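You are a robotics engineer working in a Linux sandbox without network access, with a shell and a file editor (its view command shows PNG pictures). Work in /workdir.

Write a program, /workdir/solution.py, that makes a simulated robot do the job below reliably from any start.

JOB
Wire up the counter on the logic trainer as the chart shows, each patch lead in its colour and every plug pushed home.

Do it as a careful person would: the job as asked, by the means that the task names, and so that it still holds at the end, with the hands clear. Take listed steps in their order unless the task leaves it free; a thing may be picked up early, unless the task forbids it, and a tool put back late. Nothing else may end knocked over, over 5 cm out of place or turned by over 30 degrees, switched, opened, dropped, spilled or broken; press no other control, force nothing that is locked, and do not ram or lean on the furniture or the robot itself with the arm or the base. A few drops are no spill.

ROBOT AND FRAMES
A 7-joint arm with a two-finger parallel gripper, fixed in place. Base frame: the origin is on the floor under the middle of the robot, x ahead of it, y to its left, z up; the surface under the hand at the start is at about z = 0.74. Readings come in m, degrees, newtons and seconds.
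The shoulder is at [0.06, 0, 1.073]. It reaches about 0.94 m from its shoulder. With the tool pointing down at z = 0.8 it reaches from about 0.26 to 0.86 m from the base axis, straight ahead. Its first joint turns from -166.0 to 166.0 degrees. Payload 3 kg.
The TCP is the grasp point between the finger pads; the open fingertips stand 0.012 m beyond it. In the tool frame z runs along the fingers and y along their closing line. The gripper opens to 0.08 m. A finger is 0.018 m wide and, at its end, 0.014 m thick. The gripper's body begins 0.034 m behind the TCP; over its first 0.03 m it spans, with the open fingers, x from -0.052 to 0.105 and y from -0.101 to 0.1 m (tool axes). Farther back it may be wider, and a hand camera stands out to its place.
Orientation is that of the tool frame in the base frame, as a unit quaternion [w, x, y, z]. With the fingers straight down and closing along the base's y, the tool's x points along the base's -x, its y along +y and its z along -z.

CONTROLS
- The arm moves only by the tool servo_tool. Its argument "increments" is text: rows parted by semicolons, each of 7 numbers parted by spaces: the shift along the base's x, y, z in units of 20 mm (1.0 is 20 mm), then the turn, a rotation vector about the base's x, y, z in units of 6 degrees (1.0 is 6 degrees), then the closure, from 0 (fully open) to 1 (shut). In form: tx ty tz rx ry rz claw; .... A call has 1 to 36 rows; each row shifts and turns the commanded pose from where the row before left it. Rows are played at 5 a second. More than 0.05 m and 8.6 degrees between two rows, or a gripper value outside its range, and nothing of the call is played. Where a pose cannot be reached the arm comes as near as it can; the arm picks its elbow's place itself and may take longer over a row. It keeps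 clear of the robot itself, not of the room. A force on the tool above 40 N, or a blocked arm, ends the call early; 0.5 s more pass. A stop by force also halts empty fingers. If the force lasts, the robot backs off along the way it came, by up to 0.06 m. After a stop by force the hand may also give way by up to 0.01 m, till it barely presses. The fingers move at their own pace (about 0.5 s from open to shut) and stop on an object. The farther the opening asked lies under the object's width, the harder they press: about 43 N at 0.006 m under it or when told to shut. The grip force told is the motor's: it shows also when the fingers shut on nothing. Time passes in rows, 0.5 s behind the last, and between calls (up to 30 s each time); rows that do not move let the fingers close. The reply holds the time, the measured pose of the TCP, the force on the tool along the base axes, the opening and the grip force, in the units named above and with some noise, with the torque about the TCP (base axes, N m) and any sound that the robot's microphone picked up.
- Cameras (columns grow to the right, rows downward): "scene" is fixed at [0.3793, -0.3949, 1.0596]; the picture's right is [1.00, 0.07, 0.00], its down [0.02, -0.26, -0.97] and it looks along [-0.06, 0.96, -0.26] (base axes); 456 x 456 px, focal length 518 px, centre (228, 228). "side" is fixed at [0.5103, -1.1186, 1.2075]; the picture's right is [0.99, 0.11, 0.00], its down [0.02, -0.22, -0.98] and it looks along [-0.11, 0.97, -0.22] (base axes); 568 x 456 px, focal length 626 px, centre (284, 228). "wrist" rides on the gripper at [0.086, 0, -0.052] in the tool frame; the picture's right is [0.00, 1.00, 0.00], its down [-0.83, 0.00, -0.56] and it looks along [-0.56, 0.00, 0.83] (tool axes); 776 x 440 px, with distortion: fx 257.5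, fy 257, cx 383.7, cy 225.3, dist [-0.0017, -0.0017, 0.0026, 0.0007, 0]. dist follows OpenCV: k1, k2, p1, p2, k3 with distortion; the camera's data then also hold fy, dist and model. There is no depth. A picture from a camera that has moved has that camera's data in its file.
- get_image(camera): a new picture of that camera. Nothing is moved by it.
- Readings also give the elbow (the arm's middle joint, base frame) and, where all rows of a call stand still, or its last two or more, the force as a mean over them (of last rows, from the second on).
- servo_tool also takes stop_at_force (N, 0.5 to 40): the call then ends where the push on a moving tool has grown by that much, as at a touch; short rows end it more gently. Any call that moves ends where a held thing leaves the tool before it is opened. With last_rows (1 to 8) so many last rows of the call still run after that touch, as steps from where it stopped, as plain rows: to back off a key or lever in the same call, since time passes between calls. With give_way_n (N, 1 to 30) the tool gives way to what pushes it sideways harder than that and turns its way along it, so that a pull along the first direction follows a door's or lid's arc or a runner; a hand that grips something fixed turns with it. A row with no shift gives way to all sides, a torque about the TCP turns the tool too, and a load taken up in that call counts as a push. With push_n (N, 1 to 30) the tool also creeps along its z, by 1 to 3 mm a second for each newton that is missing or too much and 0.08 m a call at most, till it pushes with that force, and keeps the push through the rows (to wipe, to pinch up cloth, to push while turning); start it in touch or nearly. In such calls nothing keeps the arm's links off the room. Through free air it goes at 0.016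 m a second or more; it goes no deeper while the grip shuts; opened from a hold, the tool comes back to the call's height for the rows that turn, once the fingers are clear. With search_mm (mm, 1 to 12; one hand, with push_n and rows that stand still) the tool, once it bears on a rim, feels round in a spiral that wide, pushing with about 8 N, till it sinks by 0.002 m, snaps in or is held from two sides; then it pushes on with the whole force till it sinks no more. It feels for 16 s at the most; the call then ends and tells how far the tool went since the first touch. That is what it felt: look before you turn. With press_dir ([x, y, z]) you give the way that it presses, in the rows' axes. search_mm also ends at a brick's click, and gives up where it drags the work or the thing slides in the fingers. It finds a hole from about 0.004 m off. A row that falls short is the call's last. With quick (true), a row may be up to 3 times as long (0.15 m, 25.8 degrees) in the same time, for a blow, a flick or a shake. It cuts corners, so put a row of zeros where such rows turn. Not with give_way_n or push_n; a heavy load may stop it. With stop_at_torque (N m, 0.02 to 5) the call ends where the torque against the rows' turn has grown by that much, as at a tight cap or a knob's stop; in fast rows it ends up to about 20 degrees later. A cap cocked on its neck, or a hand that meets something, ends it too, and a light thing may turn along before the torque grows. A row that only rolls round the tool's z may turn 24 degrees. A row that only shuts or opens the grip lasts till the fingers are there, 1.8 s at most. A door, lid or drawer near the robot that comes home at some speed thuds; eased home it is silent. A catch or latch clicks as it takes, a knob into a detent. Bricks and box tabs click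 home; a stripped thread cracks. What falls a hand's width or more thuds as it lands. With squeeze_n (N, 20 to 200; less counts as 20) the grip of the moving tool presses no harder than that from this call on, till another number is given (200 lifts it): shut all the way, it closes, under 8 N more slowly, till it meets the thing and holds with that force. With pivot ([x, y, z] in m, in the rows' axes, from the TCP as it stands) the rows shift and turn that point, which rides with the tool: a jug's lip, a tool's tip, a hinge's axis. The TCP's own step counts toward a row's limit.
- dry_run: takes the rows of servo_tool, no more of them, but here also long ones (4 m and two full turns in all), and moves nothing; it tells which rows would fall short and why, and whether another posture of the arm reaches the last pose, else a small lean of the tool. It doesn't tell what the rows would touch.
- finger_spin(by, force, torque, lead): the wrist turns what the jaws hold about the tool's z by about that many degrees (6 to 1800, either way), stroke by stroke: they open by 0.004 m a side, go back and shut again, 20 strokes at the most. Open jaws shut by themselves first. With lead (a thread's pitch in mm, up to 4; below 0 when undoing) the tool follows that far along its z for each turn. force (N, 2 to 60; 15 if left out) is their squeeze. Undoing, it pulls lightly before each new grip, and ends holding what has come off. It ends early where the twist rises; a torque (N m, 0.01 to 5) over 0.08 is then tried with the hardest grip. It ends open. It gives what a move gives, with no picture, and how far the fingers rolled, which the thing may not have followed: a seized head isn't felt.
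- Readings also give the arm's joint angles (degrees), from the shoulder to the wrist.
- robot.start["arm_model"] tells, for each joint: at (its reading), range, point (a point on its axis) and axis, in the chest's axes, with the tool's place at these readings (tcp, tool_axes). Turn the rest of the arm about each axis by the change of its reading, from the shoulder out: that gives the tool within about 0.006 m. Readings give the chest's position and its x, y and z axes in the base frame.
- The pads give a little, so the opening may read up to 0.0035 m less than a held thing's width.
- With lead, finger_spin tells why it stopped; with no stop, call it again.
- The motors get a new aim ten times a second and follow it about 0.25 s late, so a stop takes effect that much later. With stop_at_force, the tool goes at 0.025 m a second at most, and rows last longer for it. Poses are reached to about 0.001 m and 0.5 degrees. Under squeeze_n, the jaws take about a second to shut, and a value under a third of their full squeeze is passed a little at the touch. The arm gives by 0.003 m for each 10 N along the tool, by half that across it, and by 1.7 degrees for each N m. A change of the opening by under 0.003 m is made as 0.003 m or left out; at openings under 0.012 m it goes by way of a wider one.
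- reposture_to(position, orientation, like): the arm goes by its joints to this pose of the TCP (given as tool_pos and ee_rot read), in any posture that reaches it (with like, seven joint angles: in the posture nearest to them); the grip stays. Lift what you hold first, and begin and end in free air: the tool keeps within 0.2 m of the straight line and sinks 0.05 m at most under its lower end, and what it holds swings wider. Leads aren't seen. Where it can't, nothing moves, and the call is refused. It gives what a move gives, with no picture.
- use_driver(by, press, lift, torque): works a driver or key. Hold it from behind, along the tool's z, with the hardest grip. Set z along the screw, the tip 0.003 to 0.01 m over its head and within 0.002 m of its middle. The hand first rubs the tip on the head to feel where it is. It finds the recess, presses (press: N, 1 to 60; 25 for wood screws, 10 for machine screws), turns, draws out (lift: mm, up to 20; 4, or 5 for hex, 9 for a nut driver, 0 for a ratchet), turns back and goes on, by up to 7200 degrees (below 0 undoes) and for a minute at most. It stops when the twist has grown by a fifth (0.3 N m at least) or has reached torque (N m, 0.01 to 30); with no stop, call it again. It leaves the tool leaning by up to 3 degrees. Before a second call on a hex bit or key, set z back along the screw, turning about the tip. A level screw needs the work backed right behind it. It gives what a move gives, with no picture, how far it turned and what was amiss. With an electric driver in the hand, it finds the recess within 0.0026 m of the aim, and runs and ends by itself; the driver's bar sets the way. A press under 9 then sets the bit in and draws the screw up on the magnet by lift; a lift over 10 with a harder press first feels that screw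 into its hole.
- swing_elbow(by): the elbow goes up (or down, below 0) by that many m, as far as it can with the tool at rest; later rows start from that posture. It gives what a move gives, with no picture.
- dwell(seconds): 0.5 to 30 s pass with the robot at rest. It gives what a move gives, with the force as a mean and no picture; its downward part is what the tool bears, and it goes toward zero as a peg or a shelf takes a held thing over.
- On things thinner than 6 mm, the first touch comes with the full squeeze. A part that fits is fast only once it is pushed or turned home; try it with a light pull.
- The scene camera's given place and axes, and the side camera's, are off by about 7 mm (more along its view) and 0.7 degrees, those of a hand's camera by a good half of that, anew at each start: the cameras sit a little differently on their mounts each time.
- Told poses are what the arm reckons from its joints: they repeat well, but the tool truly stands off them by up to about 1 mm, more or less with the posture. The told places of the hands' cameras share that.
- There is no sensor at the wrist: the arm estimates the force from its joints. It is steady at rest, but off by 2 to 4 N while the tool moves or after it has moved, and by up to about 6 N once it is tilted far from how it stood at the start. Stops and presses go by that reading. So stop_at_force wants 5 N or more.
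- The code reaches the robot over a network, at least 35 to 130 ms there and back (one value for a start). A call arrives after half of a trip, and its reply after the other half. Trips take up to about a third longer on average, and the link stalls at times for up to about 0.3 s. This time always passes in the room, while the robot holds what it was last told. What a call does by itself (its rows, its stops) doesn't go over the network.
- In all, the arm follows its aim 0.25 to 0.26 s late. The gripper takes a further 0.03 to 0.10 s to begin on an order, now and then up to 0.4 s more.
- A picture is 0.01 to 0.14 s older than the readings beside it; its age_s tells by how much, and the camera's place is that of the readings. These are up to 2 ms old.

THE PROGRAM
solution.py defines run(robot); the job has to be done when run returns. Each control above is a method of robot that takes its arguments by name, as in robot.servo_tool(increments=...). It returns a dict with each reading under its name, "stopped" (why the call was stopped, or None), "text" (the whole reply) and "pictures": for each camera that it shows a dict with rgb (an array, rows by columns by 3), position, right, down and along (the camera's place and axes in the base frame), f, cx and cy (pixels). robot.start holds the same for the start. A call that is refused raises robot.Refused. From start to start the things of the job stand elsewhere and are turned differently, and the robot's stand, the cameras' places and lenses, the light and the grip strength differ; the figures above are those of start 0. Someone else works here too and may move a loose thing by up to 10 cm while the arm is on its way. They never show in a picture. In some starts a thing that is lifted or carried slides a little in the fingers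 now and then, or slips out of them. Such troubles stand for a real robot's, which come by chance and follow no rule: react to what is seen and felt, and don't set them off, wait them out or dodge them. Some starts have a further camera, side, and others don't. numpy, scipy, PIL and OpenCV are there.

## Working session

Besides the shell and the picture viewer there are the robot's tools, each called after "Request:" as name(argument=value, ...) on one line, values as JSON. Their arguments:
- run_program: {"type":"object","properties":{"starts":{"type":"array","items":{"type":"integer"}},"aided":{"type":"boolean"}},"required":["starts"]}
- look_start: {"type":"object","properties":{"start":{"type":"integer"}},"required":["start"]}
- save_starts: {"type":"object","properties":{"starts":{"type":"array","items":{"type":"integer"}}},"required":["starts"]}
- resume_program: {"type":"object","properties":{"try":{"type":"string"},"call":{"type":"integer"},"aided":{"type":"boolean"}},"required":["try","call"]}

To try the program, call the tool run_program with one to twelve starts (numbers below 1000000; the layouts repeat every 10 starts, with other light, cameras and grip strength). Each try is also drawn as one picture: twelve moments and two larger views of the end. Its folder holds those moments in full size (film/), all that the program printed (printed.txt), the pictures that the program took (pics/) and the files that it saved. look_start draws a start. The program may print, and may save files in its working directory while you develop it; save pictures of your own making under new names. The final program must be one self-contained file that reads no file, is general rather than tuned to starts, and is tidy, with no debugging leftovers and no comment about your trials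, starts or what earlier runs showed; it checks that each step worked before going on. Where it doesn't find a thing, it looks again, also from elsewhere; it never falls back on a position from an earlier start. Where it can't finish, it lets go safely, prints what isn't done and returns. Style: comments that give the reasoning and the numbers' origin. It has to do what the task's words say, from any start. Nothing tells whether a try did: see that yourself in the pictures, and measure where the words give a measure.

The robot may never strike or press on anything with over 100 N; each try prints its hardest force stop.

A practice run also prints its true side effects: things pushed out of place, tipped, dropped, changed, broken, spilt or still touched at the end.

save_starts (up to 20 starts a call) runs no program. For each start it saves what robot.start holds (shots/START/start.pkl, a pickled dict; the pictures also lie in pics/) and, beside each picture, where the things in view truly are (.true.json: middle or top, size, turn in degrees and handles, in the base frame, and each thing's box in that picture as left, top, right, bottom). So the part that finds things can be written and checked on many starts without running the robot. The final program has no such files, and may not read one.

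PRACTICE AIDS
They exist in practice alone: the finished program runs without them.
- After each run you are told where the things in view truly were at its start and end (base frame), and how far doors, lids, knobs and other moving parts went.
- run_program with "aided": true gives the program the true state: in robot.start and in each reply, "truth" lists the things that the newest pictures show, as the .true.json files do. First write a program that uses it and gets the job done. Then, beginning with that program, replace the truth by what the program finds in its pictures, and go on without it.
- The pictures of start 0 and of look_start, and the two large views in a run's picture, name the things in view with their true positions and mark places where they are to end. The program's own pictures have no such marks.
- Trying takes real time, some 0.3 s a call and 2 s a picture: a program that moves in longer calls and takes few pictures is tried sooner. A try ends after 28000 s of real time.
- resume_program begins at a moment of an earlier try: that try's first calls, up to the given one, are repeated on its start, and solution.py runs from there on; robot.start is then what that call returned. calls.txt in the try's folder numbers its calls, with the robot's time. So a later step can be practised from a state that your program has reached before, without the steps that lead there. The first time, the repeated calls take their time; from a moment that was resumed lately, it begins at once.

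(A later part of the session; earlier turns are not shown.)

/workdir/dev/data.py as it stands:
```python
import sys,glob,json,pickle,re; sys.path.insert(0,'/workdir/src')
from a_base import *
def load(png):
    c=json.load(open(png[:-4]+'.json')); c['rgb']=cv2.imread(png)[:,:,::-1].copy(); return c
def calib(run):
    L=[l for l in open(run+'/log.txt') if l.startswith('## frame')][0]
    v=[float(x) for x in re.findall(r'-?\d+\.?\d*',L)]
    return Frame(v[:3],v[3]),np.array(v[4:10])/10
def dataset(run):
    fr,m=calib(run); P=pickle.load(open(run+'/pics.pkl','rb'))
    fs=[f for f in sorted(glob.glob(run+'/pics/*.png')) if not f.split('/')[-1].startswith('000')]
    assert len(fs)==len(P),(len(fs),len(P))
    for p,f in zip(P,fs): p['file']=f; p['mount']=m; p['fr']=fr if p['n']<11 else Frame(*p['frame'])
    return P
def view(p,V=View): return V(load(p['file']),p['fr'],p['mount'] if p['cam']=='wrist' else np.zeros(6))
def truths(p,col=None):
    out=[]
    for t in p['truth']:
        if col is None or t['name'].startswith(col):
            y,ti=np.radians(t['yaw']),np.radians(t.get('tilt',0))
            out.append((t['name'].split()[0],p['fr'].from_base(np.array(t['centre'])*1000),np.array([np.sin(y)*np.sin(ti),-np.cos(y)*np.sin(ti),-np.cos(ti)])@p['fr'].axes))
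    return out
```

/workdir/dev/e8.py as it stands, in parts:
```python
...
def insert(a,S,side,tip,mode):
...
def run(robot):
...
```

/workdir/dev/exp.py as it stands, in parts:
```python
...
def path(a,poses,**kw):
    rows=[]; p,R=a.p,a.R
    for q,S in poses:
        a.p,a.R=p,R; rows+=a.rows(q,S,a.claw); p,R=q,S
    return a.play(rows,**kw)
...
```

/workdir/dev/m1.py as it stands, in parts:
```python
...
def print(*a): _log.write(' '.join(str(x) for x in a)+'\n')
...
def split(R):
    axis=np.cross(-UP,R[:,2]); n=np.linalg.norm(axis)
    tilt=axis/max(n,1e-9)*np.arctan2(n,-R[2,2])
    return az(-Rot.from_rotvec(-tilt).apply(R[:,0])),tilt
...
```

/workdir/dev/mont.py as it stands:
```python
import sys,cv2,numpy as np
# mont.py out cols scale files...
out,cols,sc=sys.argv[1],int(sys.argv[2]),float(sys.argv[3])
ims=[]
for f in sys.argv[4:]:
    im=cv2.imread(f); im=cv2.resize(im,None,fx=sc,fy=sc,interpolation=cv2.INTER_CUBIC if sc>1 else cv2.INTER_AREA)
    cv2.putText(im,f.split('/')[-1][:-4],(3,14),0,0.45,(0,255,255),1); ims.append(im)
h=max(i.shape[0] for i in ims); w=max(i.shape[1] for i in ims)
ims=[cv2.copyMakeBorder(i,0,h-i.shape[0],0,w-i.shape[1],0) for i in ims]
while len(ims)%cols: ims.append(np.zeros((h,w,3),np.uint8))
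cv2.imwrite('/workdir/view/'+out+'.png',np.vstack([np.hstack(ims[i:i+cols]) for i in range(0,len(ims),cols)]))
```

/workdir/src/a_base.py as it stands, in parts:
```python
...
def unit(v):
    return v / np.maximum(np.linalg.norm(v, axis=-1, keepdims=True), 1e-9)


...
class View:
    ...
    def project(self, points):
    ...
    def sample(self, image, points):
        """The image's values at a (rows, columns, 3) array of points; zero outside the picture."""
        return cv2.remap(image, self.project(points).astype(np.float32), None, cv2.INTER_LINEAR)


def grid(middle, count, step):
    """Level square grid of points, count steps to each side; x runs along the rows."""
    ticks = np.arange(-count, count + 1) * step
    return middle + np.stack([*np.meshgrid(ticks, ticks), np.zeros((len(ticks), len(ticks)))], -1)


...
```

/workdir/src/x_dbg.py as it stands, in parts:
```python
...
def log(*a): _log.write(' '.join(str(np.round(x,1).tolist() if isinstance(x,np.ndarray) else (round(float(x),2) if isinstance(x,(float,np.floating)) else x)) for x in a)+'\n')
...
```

View /workdir/view/a.png

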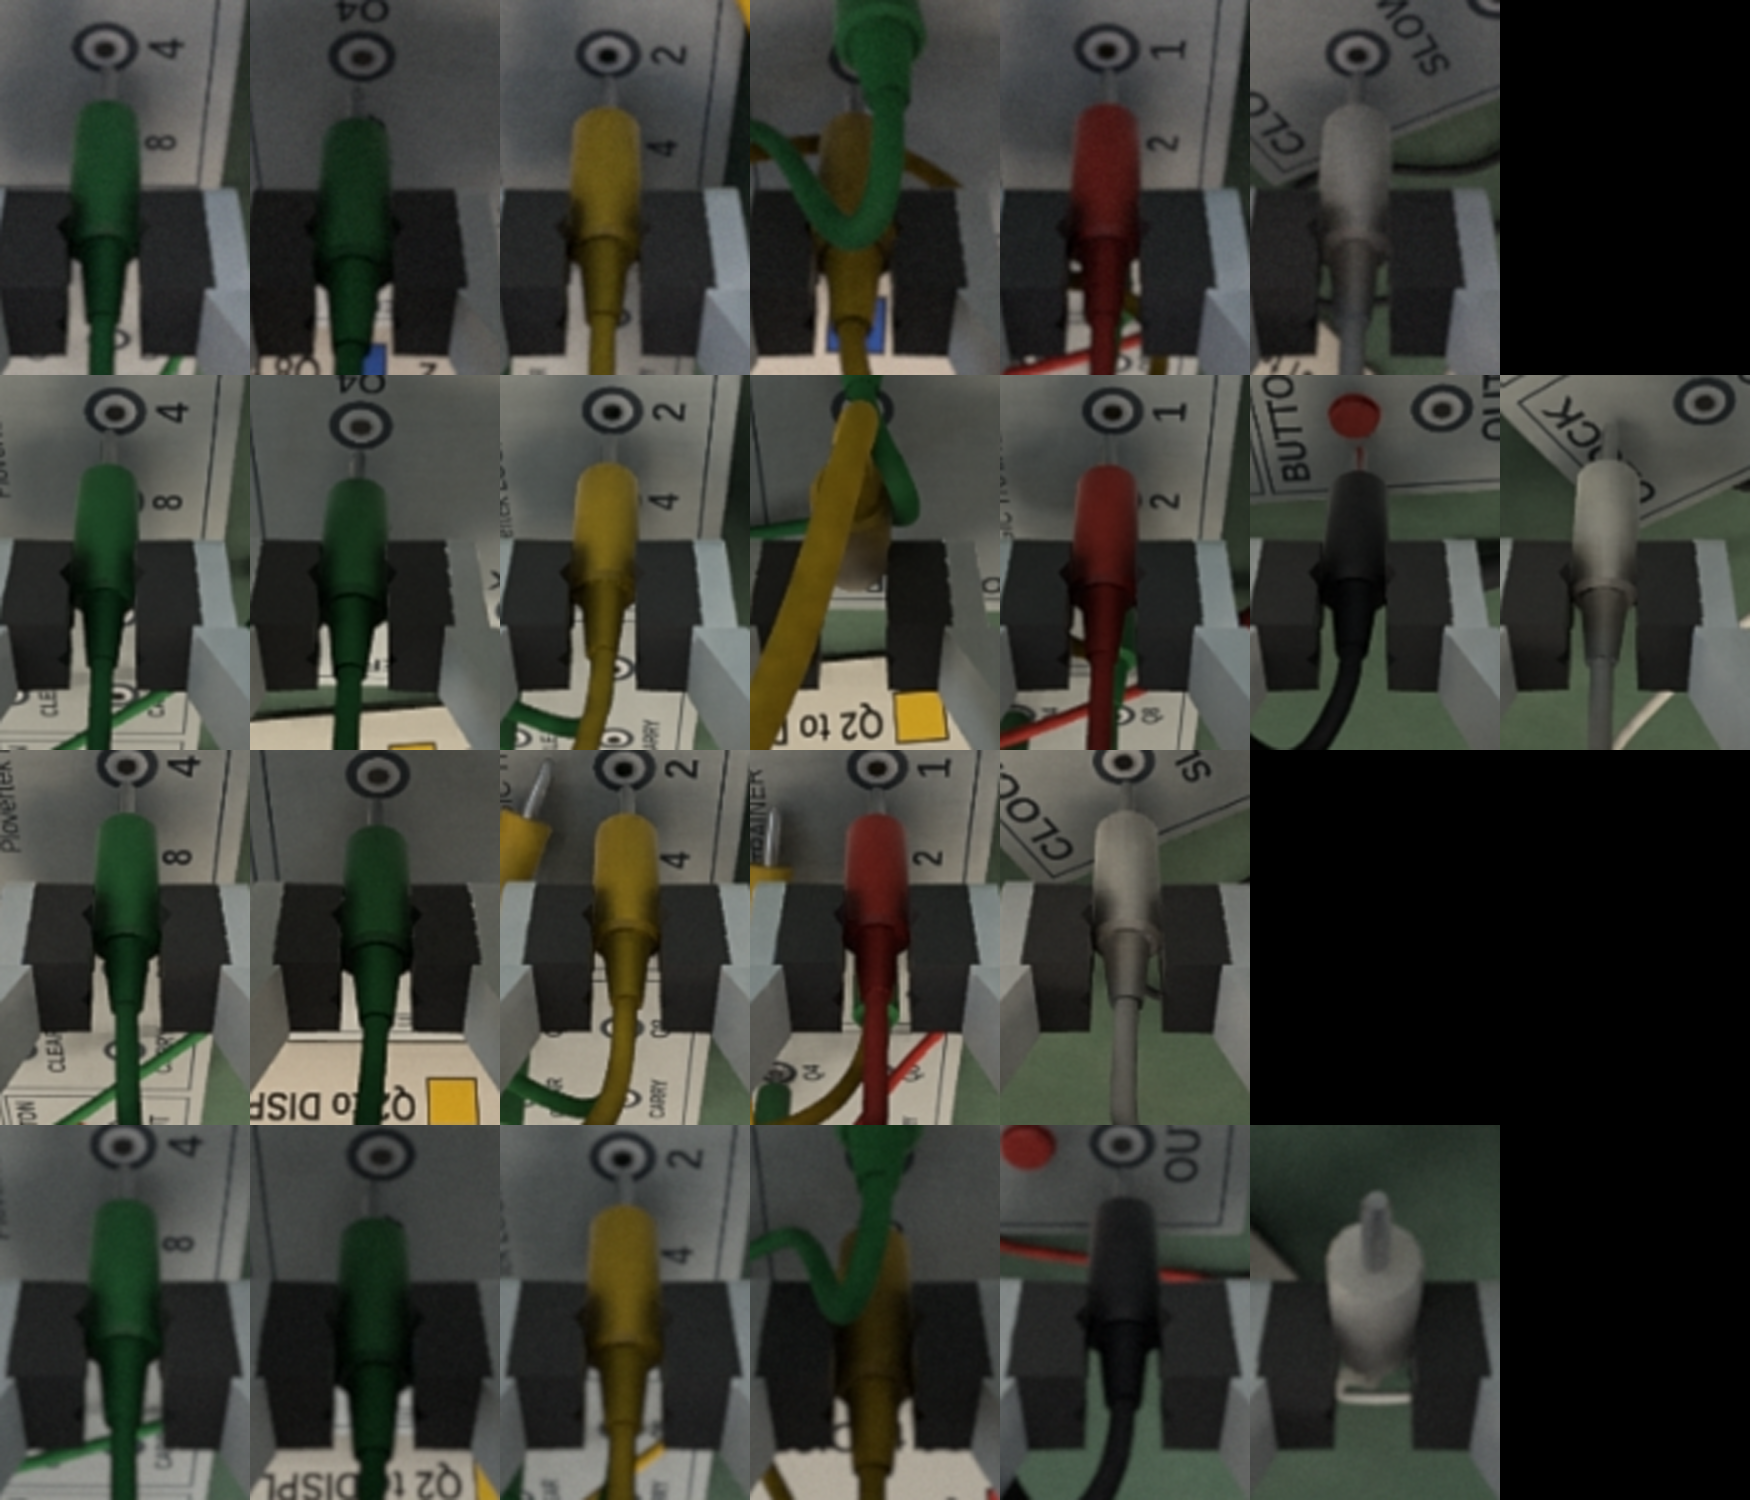

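```bash
cd /workdir/dev; cat > t4.py <<'E'
from data import *
import collections
st=collections.defaultdict(list)
def feat(c,wb):
    c=(np.asarray(c,float)+6)/wb; return np.log(c[0]/c[1]),np.log(c[2]/c[1]),np.log(c.mean())
for s in (0,2,9,15):
    P=dataset(f'/workdir/runs/010_start{s}')
    v=view(P[0]); g=v.sample(v.rgb,grid(np.array([0,0,0.]),35,2)).reshape(-1,3); wb=np.median(g,0)+6
    ms=[]
    for p in P:
        if p['cam']!='wrist' or p['tag']=='' or p['tag'][1] not in('survey','side','over'): continue
        v=view(p); mat=np.median(v.sample(v.rgb,grid(np.array([0,-150,-34.]),20,3)).reshape(-1,3),0)
        if mat.min()>0: ms.append(feat(mat,wb))
        for col,c,d in truths(p):
            uv=v.project(c).round().astype(int)
            if not(5<uv[0]<770 and 5<uv[1]<290): continue
            st[col].append(feat(np.median(v.rgb[uv[1]-1:uv[1]+2,uv[0]-1:uv[0]+2].reshape(-1,3),0),wb))
    print(s,wb,'mat',np.percentile(ms,[5,50,95],axis=0).T.round(2).tolist())
    for k,a in st.items(): print('   ',k,len(a),np.percentile(a,[10,50,90],axis=0).T.round(2).tolist())
    st.clear()
E
python t4.py; cd ../runs/010_start0/pics; python - <<'E'
import sys; sys.path.insert(0,'/workdir/dev')
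from data import *
t=[]
for s in (0,2,9,15):
    P=dataset(f'/workdir/runs/010_start{s}')
    t+=[load([p for p in P if p['tag']==tag][i]['file'])['rgb'] for tag,i in ((('black','survey'),0),(('white','survey'),3))]
cv2.imwrite('/workdir/view/a.png',np.vstack([np.hstack(t[i:i+2]) for i in range(0,8,2)])[:,:,::-1])
E
```

```text
0 [119. 117. 116.] mat [[-0.19, -0.15, -0.14], [-0.17, -0.14, -0.12], [-0.53, -0.23, -0.12]]
    white 40 [[0.03, 0.05, 0.06], [-0.07, -0.06, -0.03], [0.16, 0.52, 0.62]]
    black 40 [[0.02, 0.04, 0.07], [-0.04, -0.01, 0.03], [-1.01, -0.73, -0.53]]
    red 42 [[0.91, 1.03, 1.18], [-0.17, -0.11, -0.06], [-0.63, -0.39, -0.26]]
    yellow 35 [[0.18, 0.23, 0.26], [-1.12, -0.98, -0.84], [-0.66, -0.11, 0.14]]
    green 46 [[-0.72, -0.55, -0.46], [-0.53, -0.46, -0.4], [-1.07, -0.89, -0.29]]
    blue 3 [[-0.47, -0.43, -0.37], [0.57, 0.59, 0.6], [-0.51, -0.36, -0.22]]
2 [121. 121. 114.] mat [[-0.19, -0.15, -0.14], [-0.19, -0.15, -0.14], [-0.61, -0.22, -0.11]]
    white 41 [[0.01, 0.05, 0.06], [-0.07, -0.06, -0.0], [0.08, 0.37, 0.57]]
    black 55 [[0.01, 0.04, 0.05], [-0.01, 0.0, 0.02], [-1.04, -0.88, -0.66]]
    red 53 [[0.82, 0.95, 1.18], [-0.19, -0.1, -0.07], [-0.92, -0.44, -0.21]]
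    green 58 [[-0.65, -0.53, -0.45], [-0.48, -0.44, -0.38], [-1.08, -0.95, -0.41]]
    yellow 26 [[0.19, 0.2, 0.25], [-1.33, -0.91, -0.81], [-0.73, -0.55, 0.02]]
    blue 1 [[-0.41, -0.41, -0.41], [0.59, 0.59, 0.59], [-0.23, -0.23, -0.23]]
9 [147. 145. 135.] mat [[-0.17, -0.15, -0.13], [-0.17, -0.14, -0.13], [-0.73, -0.35, -0.18]]
    white 46 [[0.01, 0.04, 0.06], [-0.05, -0.04, 0.01], [-0.03, 0.46, 0.54]]
    black 52 [[0.01, 0.04, 0.07], [-0.0, 0.02, 0.04], [-1.47, -1.02, -0.61]]
    red 45 [[0.83, 1.03, 1.11], [-0.14, -0.11, -0.09], [-1.04, -0.53, -0.35]]
    yellow 44 [[0.2, 0.23, 0.25], [-1.24, -0.93, -0.81], [-0.75, -0.14, 0.04]]
    green 52 [[-0.66, -0.53, -0.48], [-0.49, -0.44, -0.41], [-1.21, -1.03, -0.43]]
15 [124. 126. 124.] mat [[-0.19, -0.17, -0.15], [-0.15, -0.14, -0.13], [-0.59, -0.29, -0.14]]
    white 36 [[0.03, 0.04, 0.05], [-0.04, -0.04, -0.03], [0.24, 0.38, 0.53]]
    black 45 [[-0.01, 0.02, 0.05], [-0.01, 0.02, 0.04], [-1.34, -0.94, -0.67]]
    red 53 [[0.92, 0.97, 1.05], [-0.12, -0.09, -0.07], [-0.56, -0.34, -0.23]]
    yellow 33 [[0.12, 0.21, 0.24], [-1.26, -0.94, -0.74], [-0.79, -0.52, 0.12]]
    green 49 [[-0.68, -0.56, -0.47], [-0.48, -0.43, -0.37], [-1.14, -0.96, -0.42]]
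```

View /workdir/view/a.png

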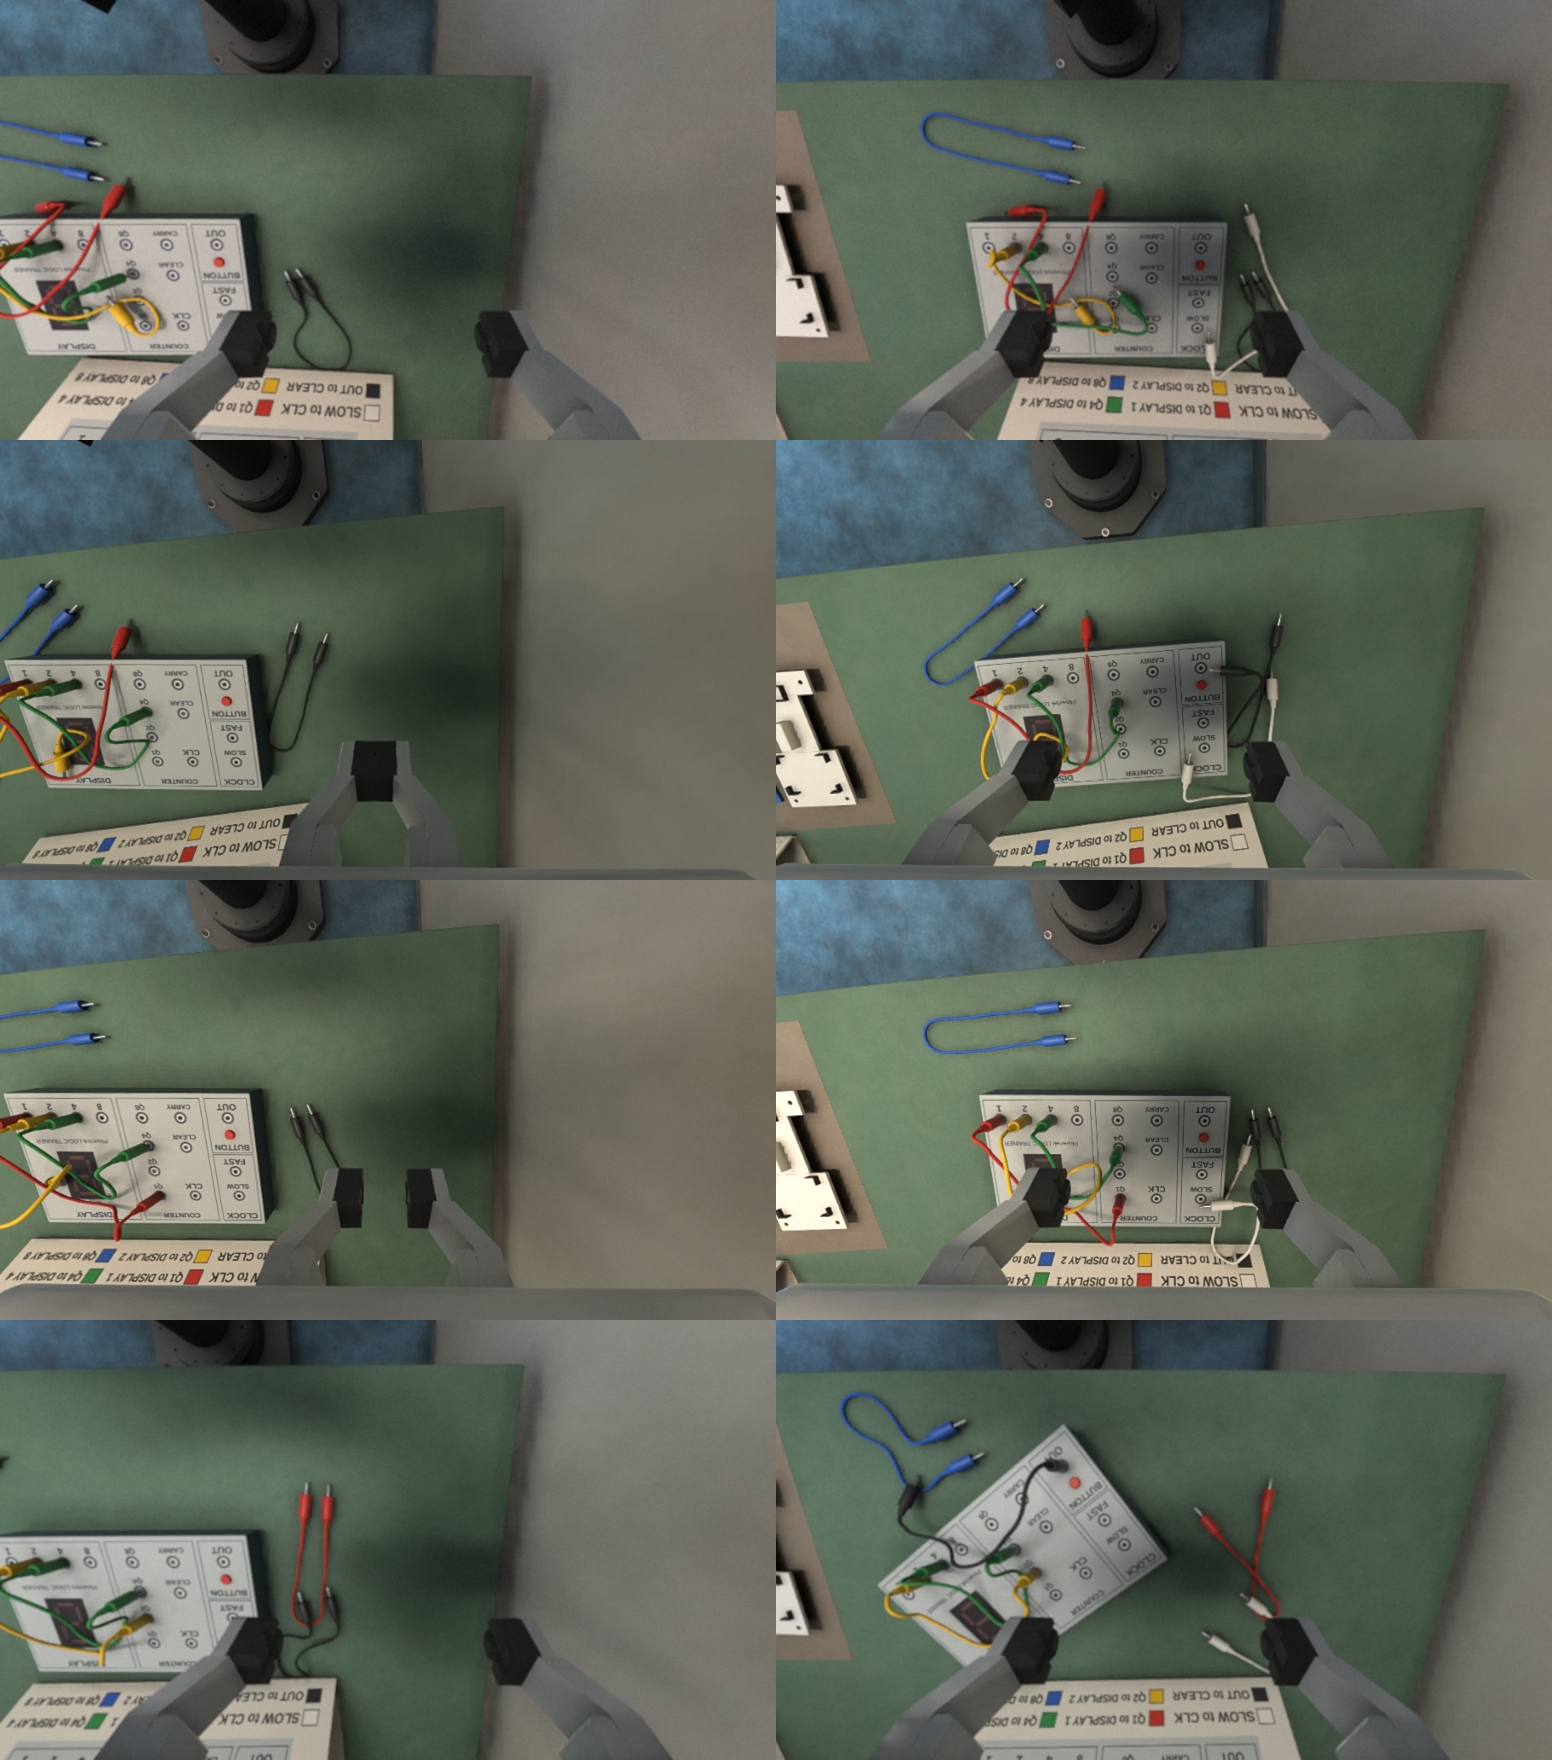

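```bash
cd /workdir/dev; python - <<'E'
from data import *
P=dataset('/workdir/runs/010_start15')
i=[k for k,p in enumerate(P) if p['tag']==('black','hover')][1]
fs=[p['file'] for p in P[i-1:i+9]]
print([(p['n'],p['tag'][1]) for p in P[i-1:i+9]])
import subprocess; subprocess.run(['python','mont.py','a','3','0.75']+fs[:9])
E
grep -A32 '===== black CLEAR' ../runs/010_start15/log.txt | tail -18 | cut -c1-130;  grep -A8 '===== white SLOW' ../runs/010_start15/log.txt | cut -c1-130
```

```text
[(240, 'upright'), (243, 'hover'), (246, 'in'), (250, 'regrip'), (253, 'home'), (257, 'up'), (258, 'up'), (260, 'survey'), (262, 'survey'), (264, 'side')]
  237 serv 278.2 [-141.2, -24.7, 39.5] 0 0 F [0.2, 0.5, 0.4] w 12.4 q [78, 45, 8, 92, -8, 44, -46] 782s  
## pivoted c [6.6, -1.2, 13.8] beta 6.44 gam 4.58 | [([-134.5, -23.6, 25.7], -36, 82), ([-113.3, -54.7, 10.7], -11, 89)]
## tip x by wall -0.83 G [-0.4, -0.7, 7.6]
  238 serv 280.5 [-146.6, -24.7, 89.6] 0 0 F [0.4, 0.8, -0.4] w 11.5 q [78, 40, 9, 91, -7, 50, -46] 792s  
  239 serv 281.7 [-146.6, -24.7, 89.6] 0 0 F [0.4, 0.9, -0.4] w 11.0 q [78, 40, 9, 91, -7, 50, -46] 798s {'squeeze_n': 200} 
  241 serv 284.7 [-57.8, -20.2, 90.5] -89 0 F [0.1, -0.0, 0.0] w 11.0 q [86, 32, -9, 105, 7, 44, 29] 811s  
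  242 serv 286.1 [-58.5, -19.5, 54.0] -90 0 F [1.5, -0.4, 0.8] w 11.0 q [86, 36, -8, 105, 7, 39, 29] 817s  
## hover c [7.8, 0.3, 14.3] beta 6.93 gam 4.41 | [([-58.9, -27.2, 39.7], -124, 82), ([-113.3, -54.7, 10.7], 0, 90)]
## tip est [-0.8, 0.0, 45.6] true [10.8, 2.2, 39.0] off [-2.8, -11.1, 14.9]
  244 serv 287.1 [-58.4, -20.3, 47.5] -90 0 F [1.8, 0.5, 0.2] w 11.0 q [86, 37, -8, 104, 7, 39, 29] 822s  
  245 serv 288.5 [-57.2, -19.4, 39.7] -90 0 F [0.6, 1.1, -0.3] w 11.0 q [87, 38, -9, 104, 9, 38, 28] 827s {'stop_at_force': 8} 
## in c [7.8, 0.3, 15.0] beta 6.74 gam 4.57 | [([-57.5, -27.2, 24.7], -124, 82), ([-113.3, -54.7, 10.7], 0, 90)]
  247 serv 289.8 [-57.2, -19.4, 39.8] -90 0 F [0.7, 1.0, -0.1] w 18.2 q [87, 38, -9, 104, 9, 38, 28] 833s  
  248 serv 290.9 [-58.0, -18.8, 27.2] -90 0 F [0.8, 0.4, 2.7] w 18.2 q [86, 40, -8, 104, 9, 38, 27] 837s  
## open c [11.2, -1.9, 3.5] beta 10.85 gam -10.37 | [([-56.1, -30.0, 23.7], -47, 75), ([-113.3, -54.7, 10.7], 0, 90)]
  249 serv 291.9 [-58.5, -18.7, 26.9] -90 0 F [-0.4, 0.1, 3.0] w 10.8 q [86, 40, -8, 103, 9, 38, 27] 840s  
## regrip c [11.3, 0.4, 3.3] beta 10.73 gam -8.96 | [([-58.9, -30.0, 23.7], -51, 76), ([-113.3, -54.7, 10.7], 0, 90)]
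  251 serv 293.7 [-59.8, -16.1, 23.3] -90 1 F [-1.0, 2.1, 10.6] w 1.6 q [86, 40, -8, 103, 9, 37, 27] 849s  
## ===== white SLOW
  259 repo 300.5 [109.5, -80.5, 189.6] -90 20 F [-2.0, 0.4, -2.5] w 18.4 q [52, 13, 13, 116, 4, 70, 18] 878s  
  261 serv 302.5 [289.7, -80.8, 189.4] -90 20 F [-4.2, -2.0, -2.6] w 80.0 q [41, 8, 6, 123, -1, 69, 1] 890s  
## take [274.8, -182.9, -28.3] -125.02 0.0
  263 repo 304.4 [240.3, -144.2, 89.8] -125 0 F [0.3, 1.7, 0.1] w 79.8 q [45, 3, 8, 153, -1, 25, 44] 899s  
  265 serv 305.6 [282.4, -173.1, 38.7] -125 0 F [-0.3, 0.8, -0.2] w 24.2 q [48, 8, 0, 158, 1, 14, 37] 902s  
  267 serv 307.0 [281.9, -173.1, -12.0] -125 0 F [0.4, -0.4, 0.7] w 24.2 q [48, 19, 0, 156, 1, 5, 37] 905s  
  268 serv 308.2 [281.5, -172.9, -20.7] -125 0 F [1.3, 0.3, 0.7] w 24.2 q [48, 21, 0, 155, 1, 4, 37] 906s  
  269 serv 309.5 [281.5, -172.8, -20.7] -125 0 F [1.1, 0.5, 0.4] w 11.0 q [48, 21, 0, 155, 1, 4, 37] 909s {'squeeze_n': 20} 
```

View /workdir/view/a.png

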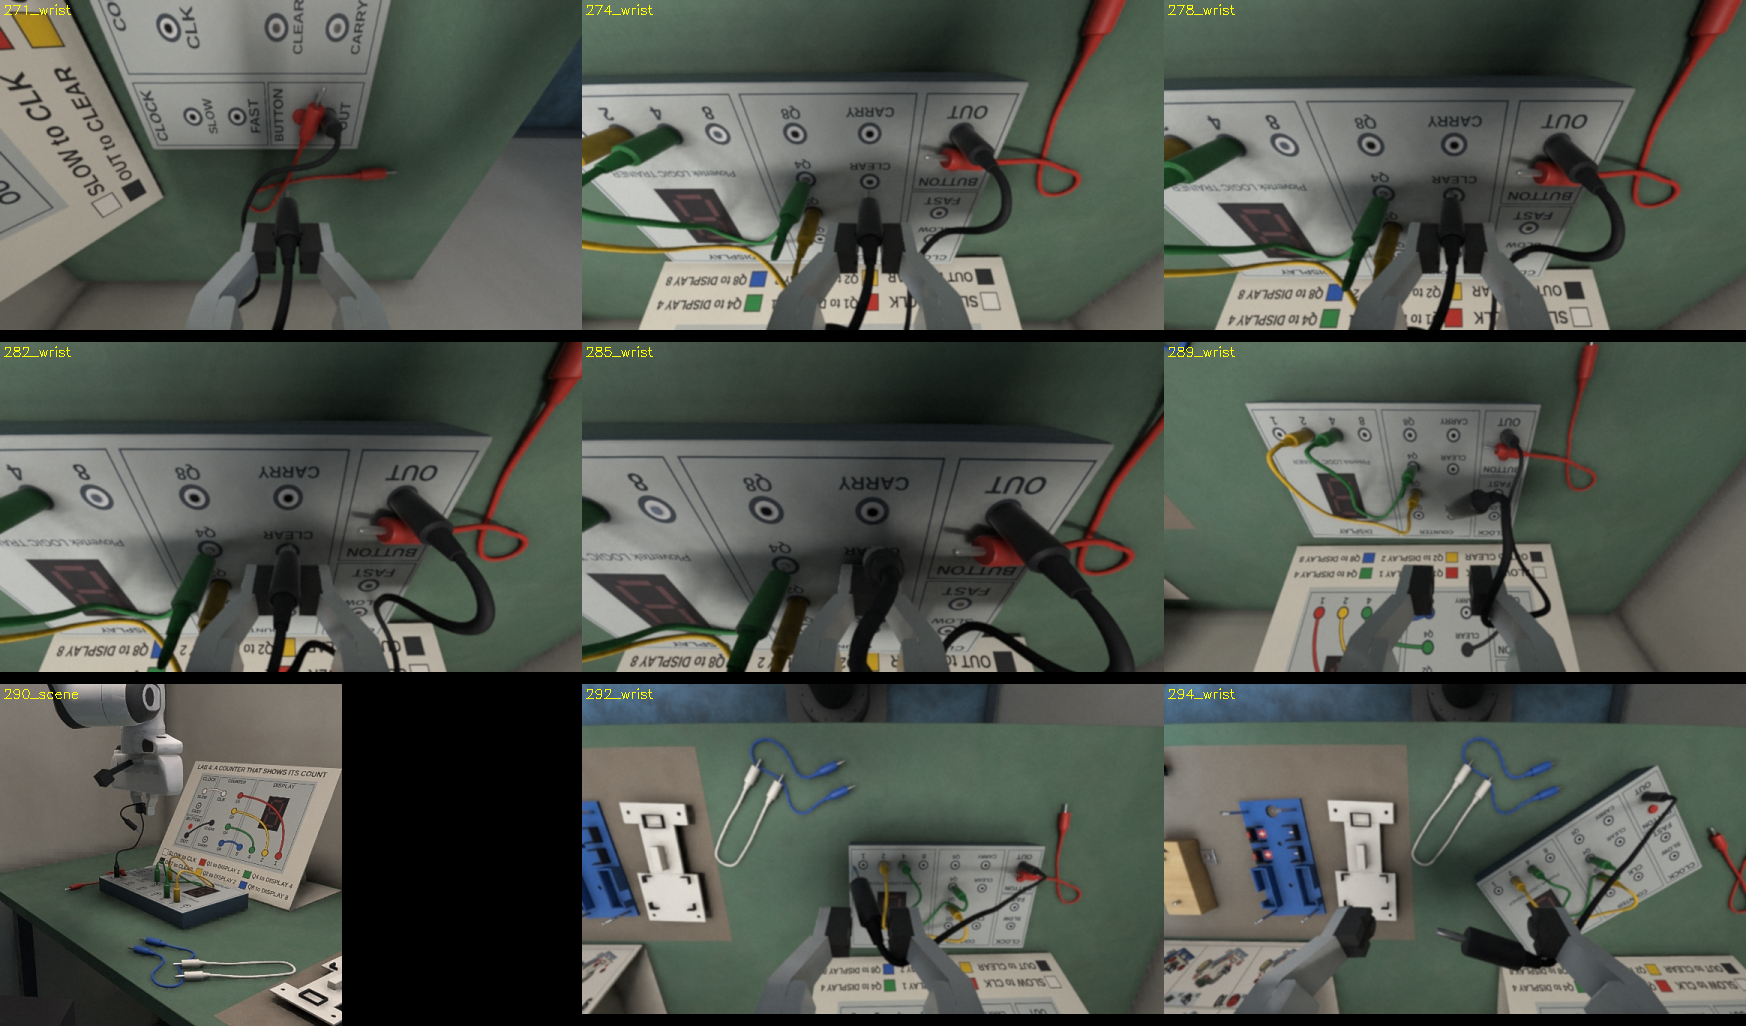

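```bash
cd /workdir/src; cat > c_see.py <<'E'


# Log colour ratios (red / green, blue / green) of the leads against the panel's white.
TINTS = {'red': (1.0, -0.1), 'yellow': (0.22, -0.95), 'green': (-0.53, -0.44), 'blue': (-0.43, 0.59)}
NEUTRAL = np.array([0.03, -0.02])


def ramp(value, low, high):
    return np.clip((value - low) / (high - low), 0, 1)


def likeness(rgb, white, colour):
    """For each pixel, from 0 to 1, how much it looks like a lead of that colour."""
    smooth = (cv2.GaussianBlur(rgb.astype(np.float32), (0, 0), 0.7) + 6) / np.float32(white + 6)
    tint = np.log(smooth[..., ::2] / smooth[..., 1:2])
    light = np.log(smooth.mean(2))
    if colour in TINTS:
        hue = unit(np.array(TINTS[colour]))
        along, across = tint @ hue, np.abs(tint @ [hue[1], -hue[0]])
        # The mat has the green lead's hue at 0.21, a third of its strength.
        like = ramp(along, 0.27, 0.55) * ramp(across / np.maximum(along, 0.1), 0.6, 0.35)
    else:
        grey = ramp(np.linalg.norm(cv2.GaussianBlur(tint, (0, 0), 0.7) - NEUTRAL, axis=2), 0.19, 0.07)
        like = grey * (ramp(light, -0.6, 0.5) if colour == 'white' else ramp(light, -0.15, -0.7))
    return like.astype(np.float32)
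E
cd ../dev; cat > t5.py <<'E'
from data import *
exec(open('../src/c_see.py').read())
t=[]
for s,tag,i in ((0,('white','survey'),3),(2,('white','survey'),3),(15,('black','survey'),0),(9,('black','over'),0),(2,('green','over'),1),(0,('white','hover'),0)):
    P=dataset(f'/workdir/runs/010_start{s}'); v=view(P[0]); wb=np.median(v.sample(v.rgb,grid(np.zeros(3),35,2)).reshape(-1,3),0)
    rgb=load([p for p in P if p['tag']==tag][i]['file'])['rgb']
    L={c:likeness(rgb,wb,c) for c in 'red yellow green blue white black'.split()}
    a=np.dstack([np.maximum(L['red'],L['yellow']),np.maximum(L['green'],L['yellow']),L['blue']]); b=np.dstack([L['white'],L['white']*.5+L['black']*.5,L['black']])
    t.append(np.hstack([rgb,(a*255).astype(np.uint8),(b*255).astype(np.uint8)]))
cv2.imwrite('/workdir/view/a.png',cv2.resize(np.vstack(t),None,fx=.75,fy=.75,interpolation=cv2.INTER_AREA)[:,:,::-1])
E
python t5.py
```

```text
(no output)
```

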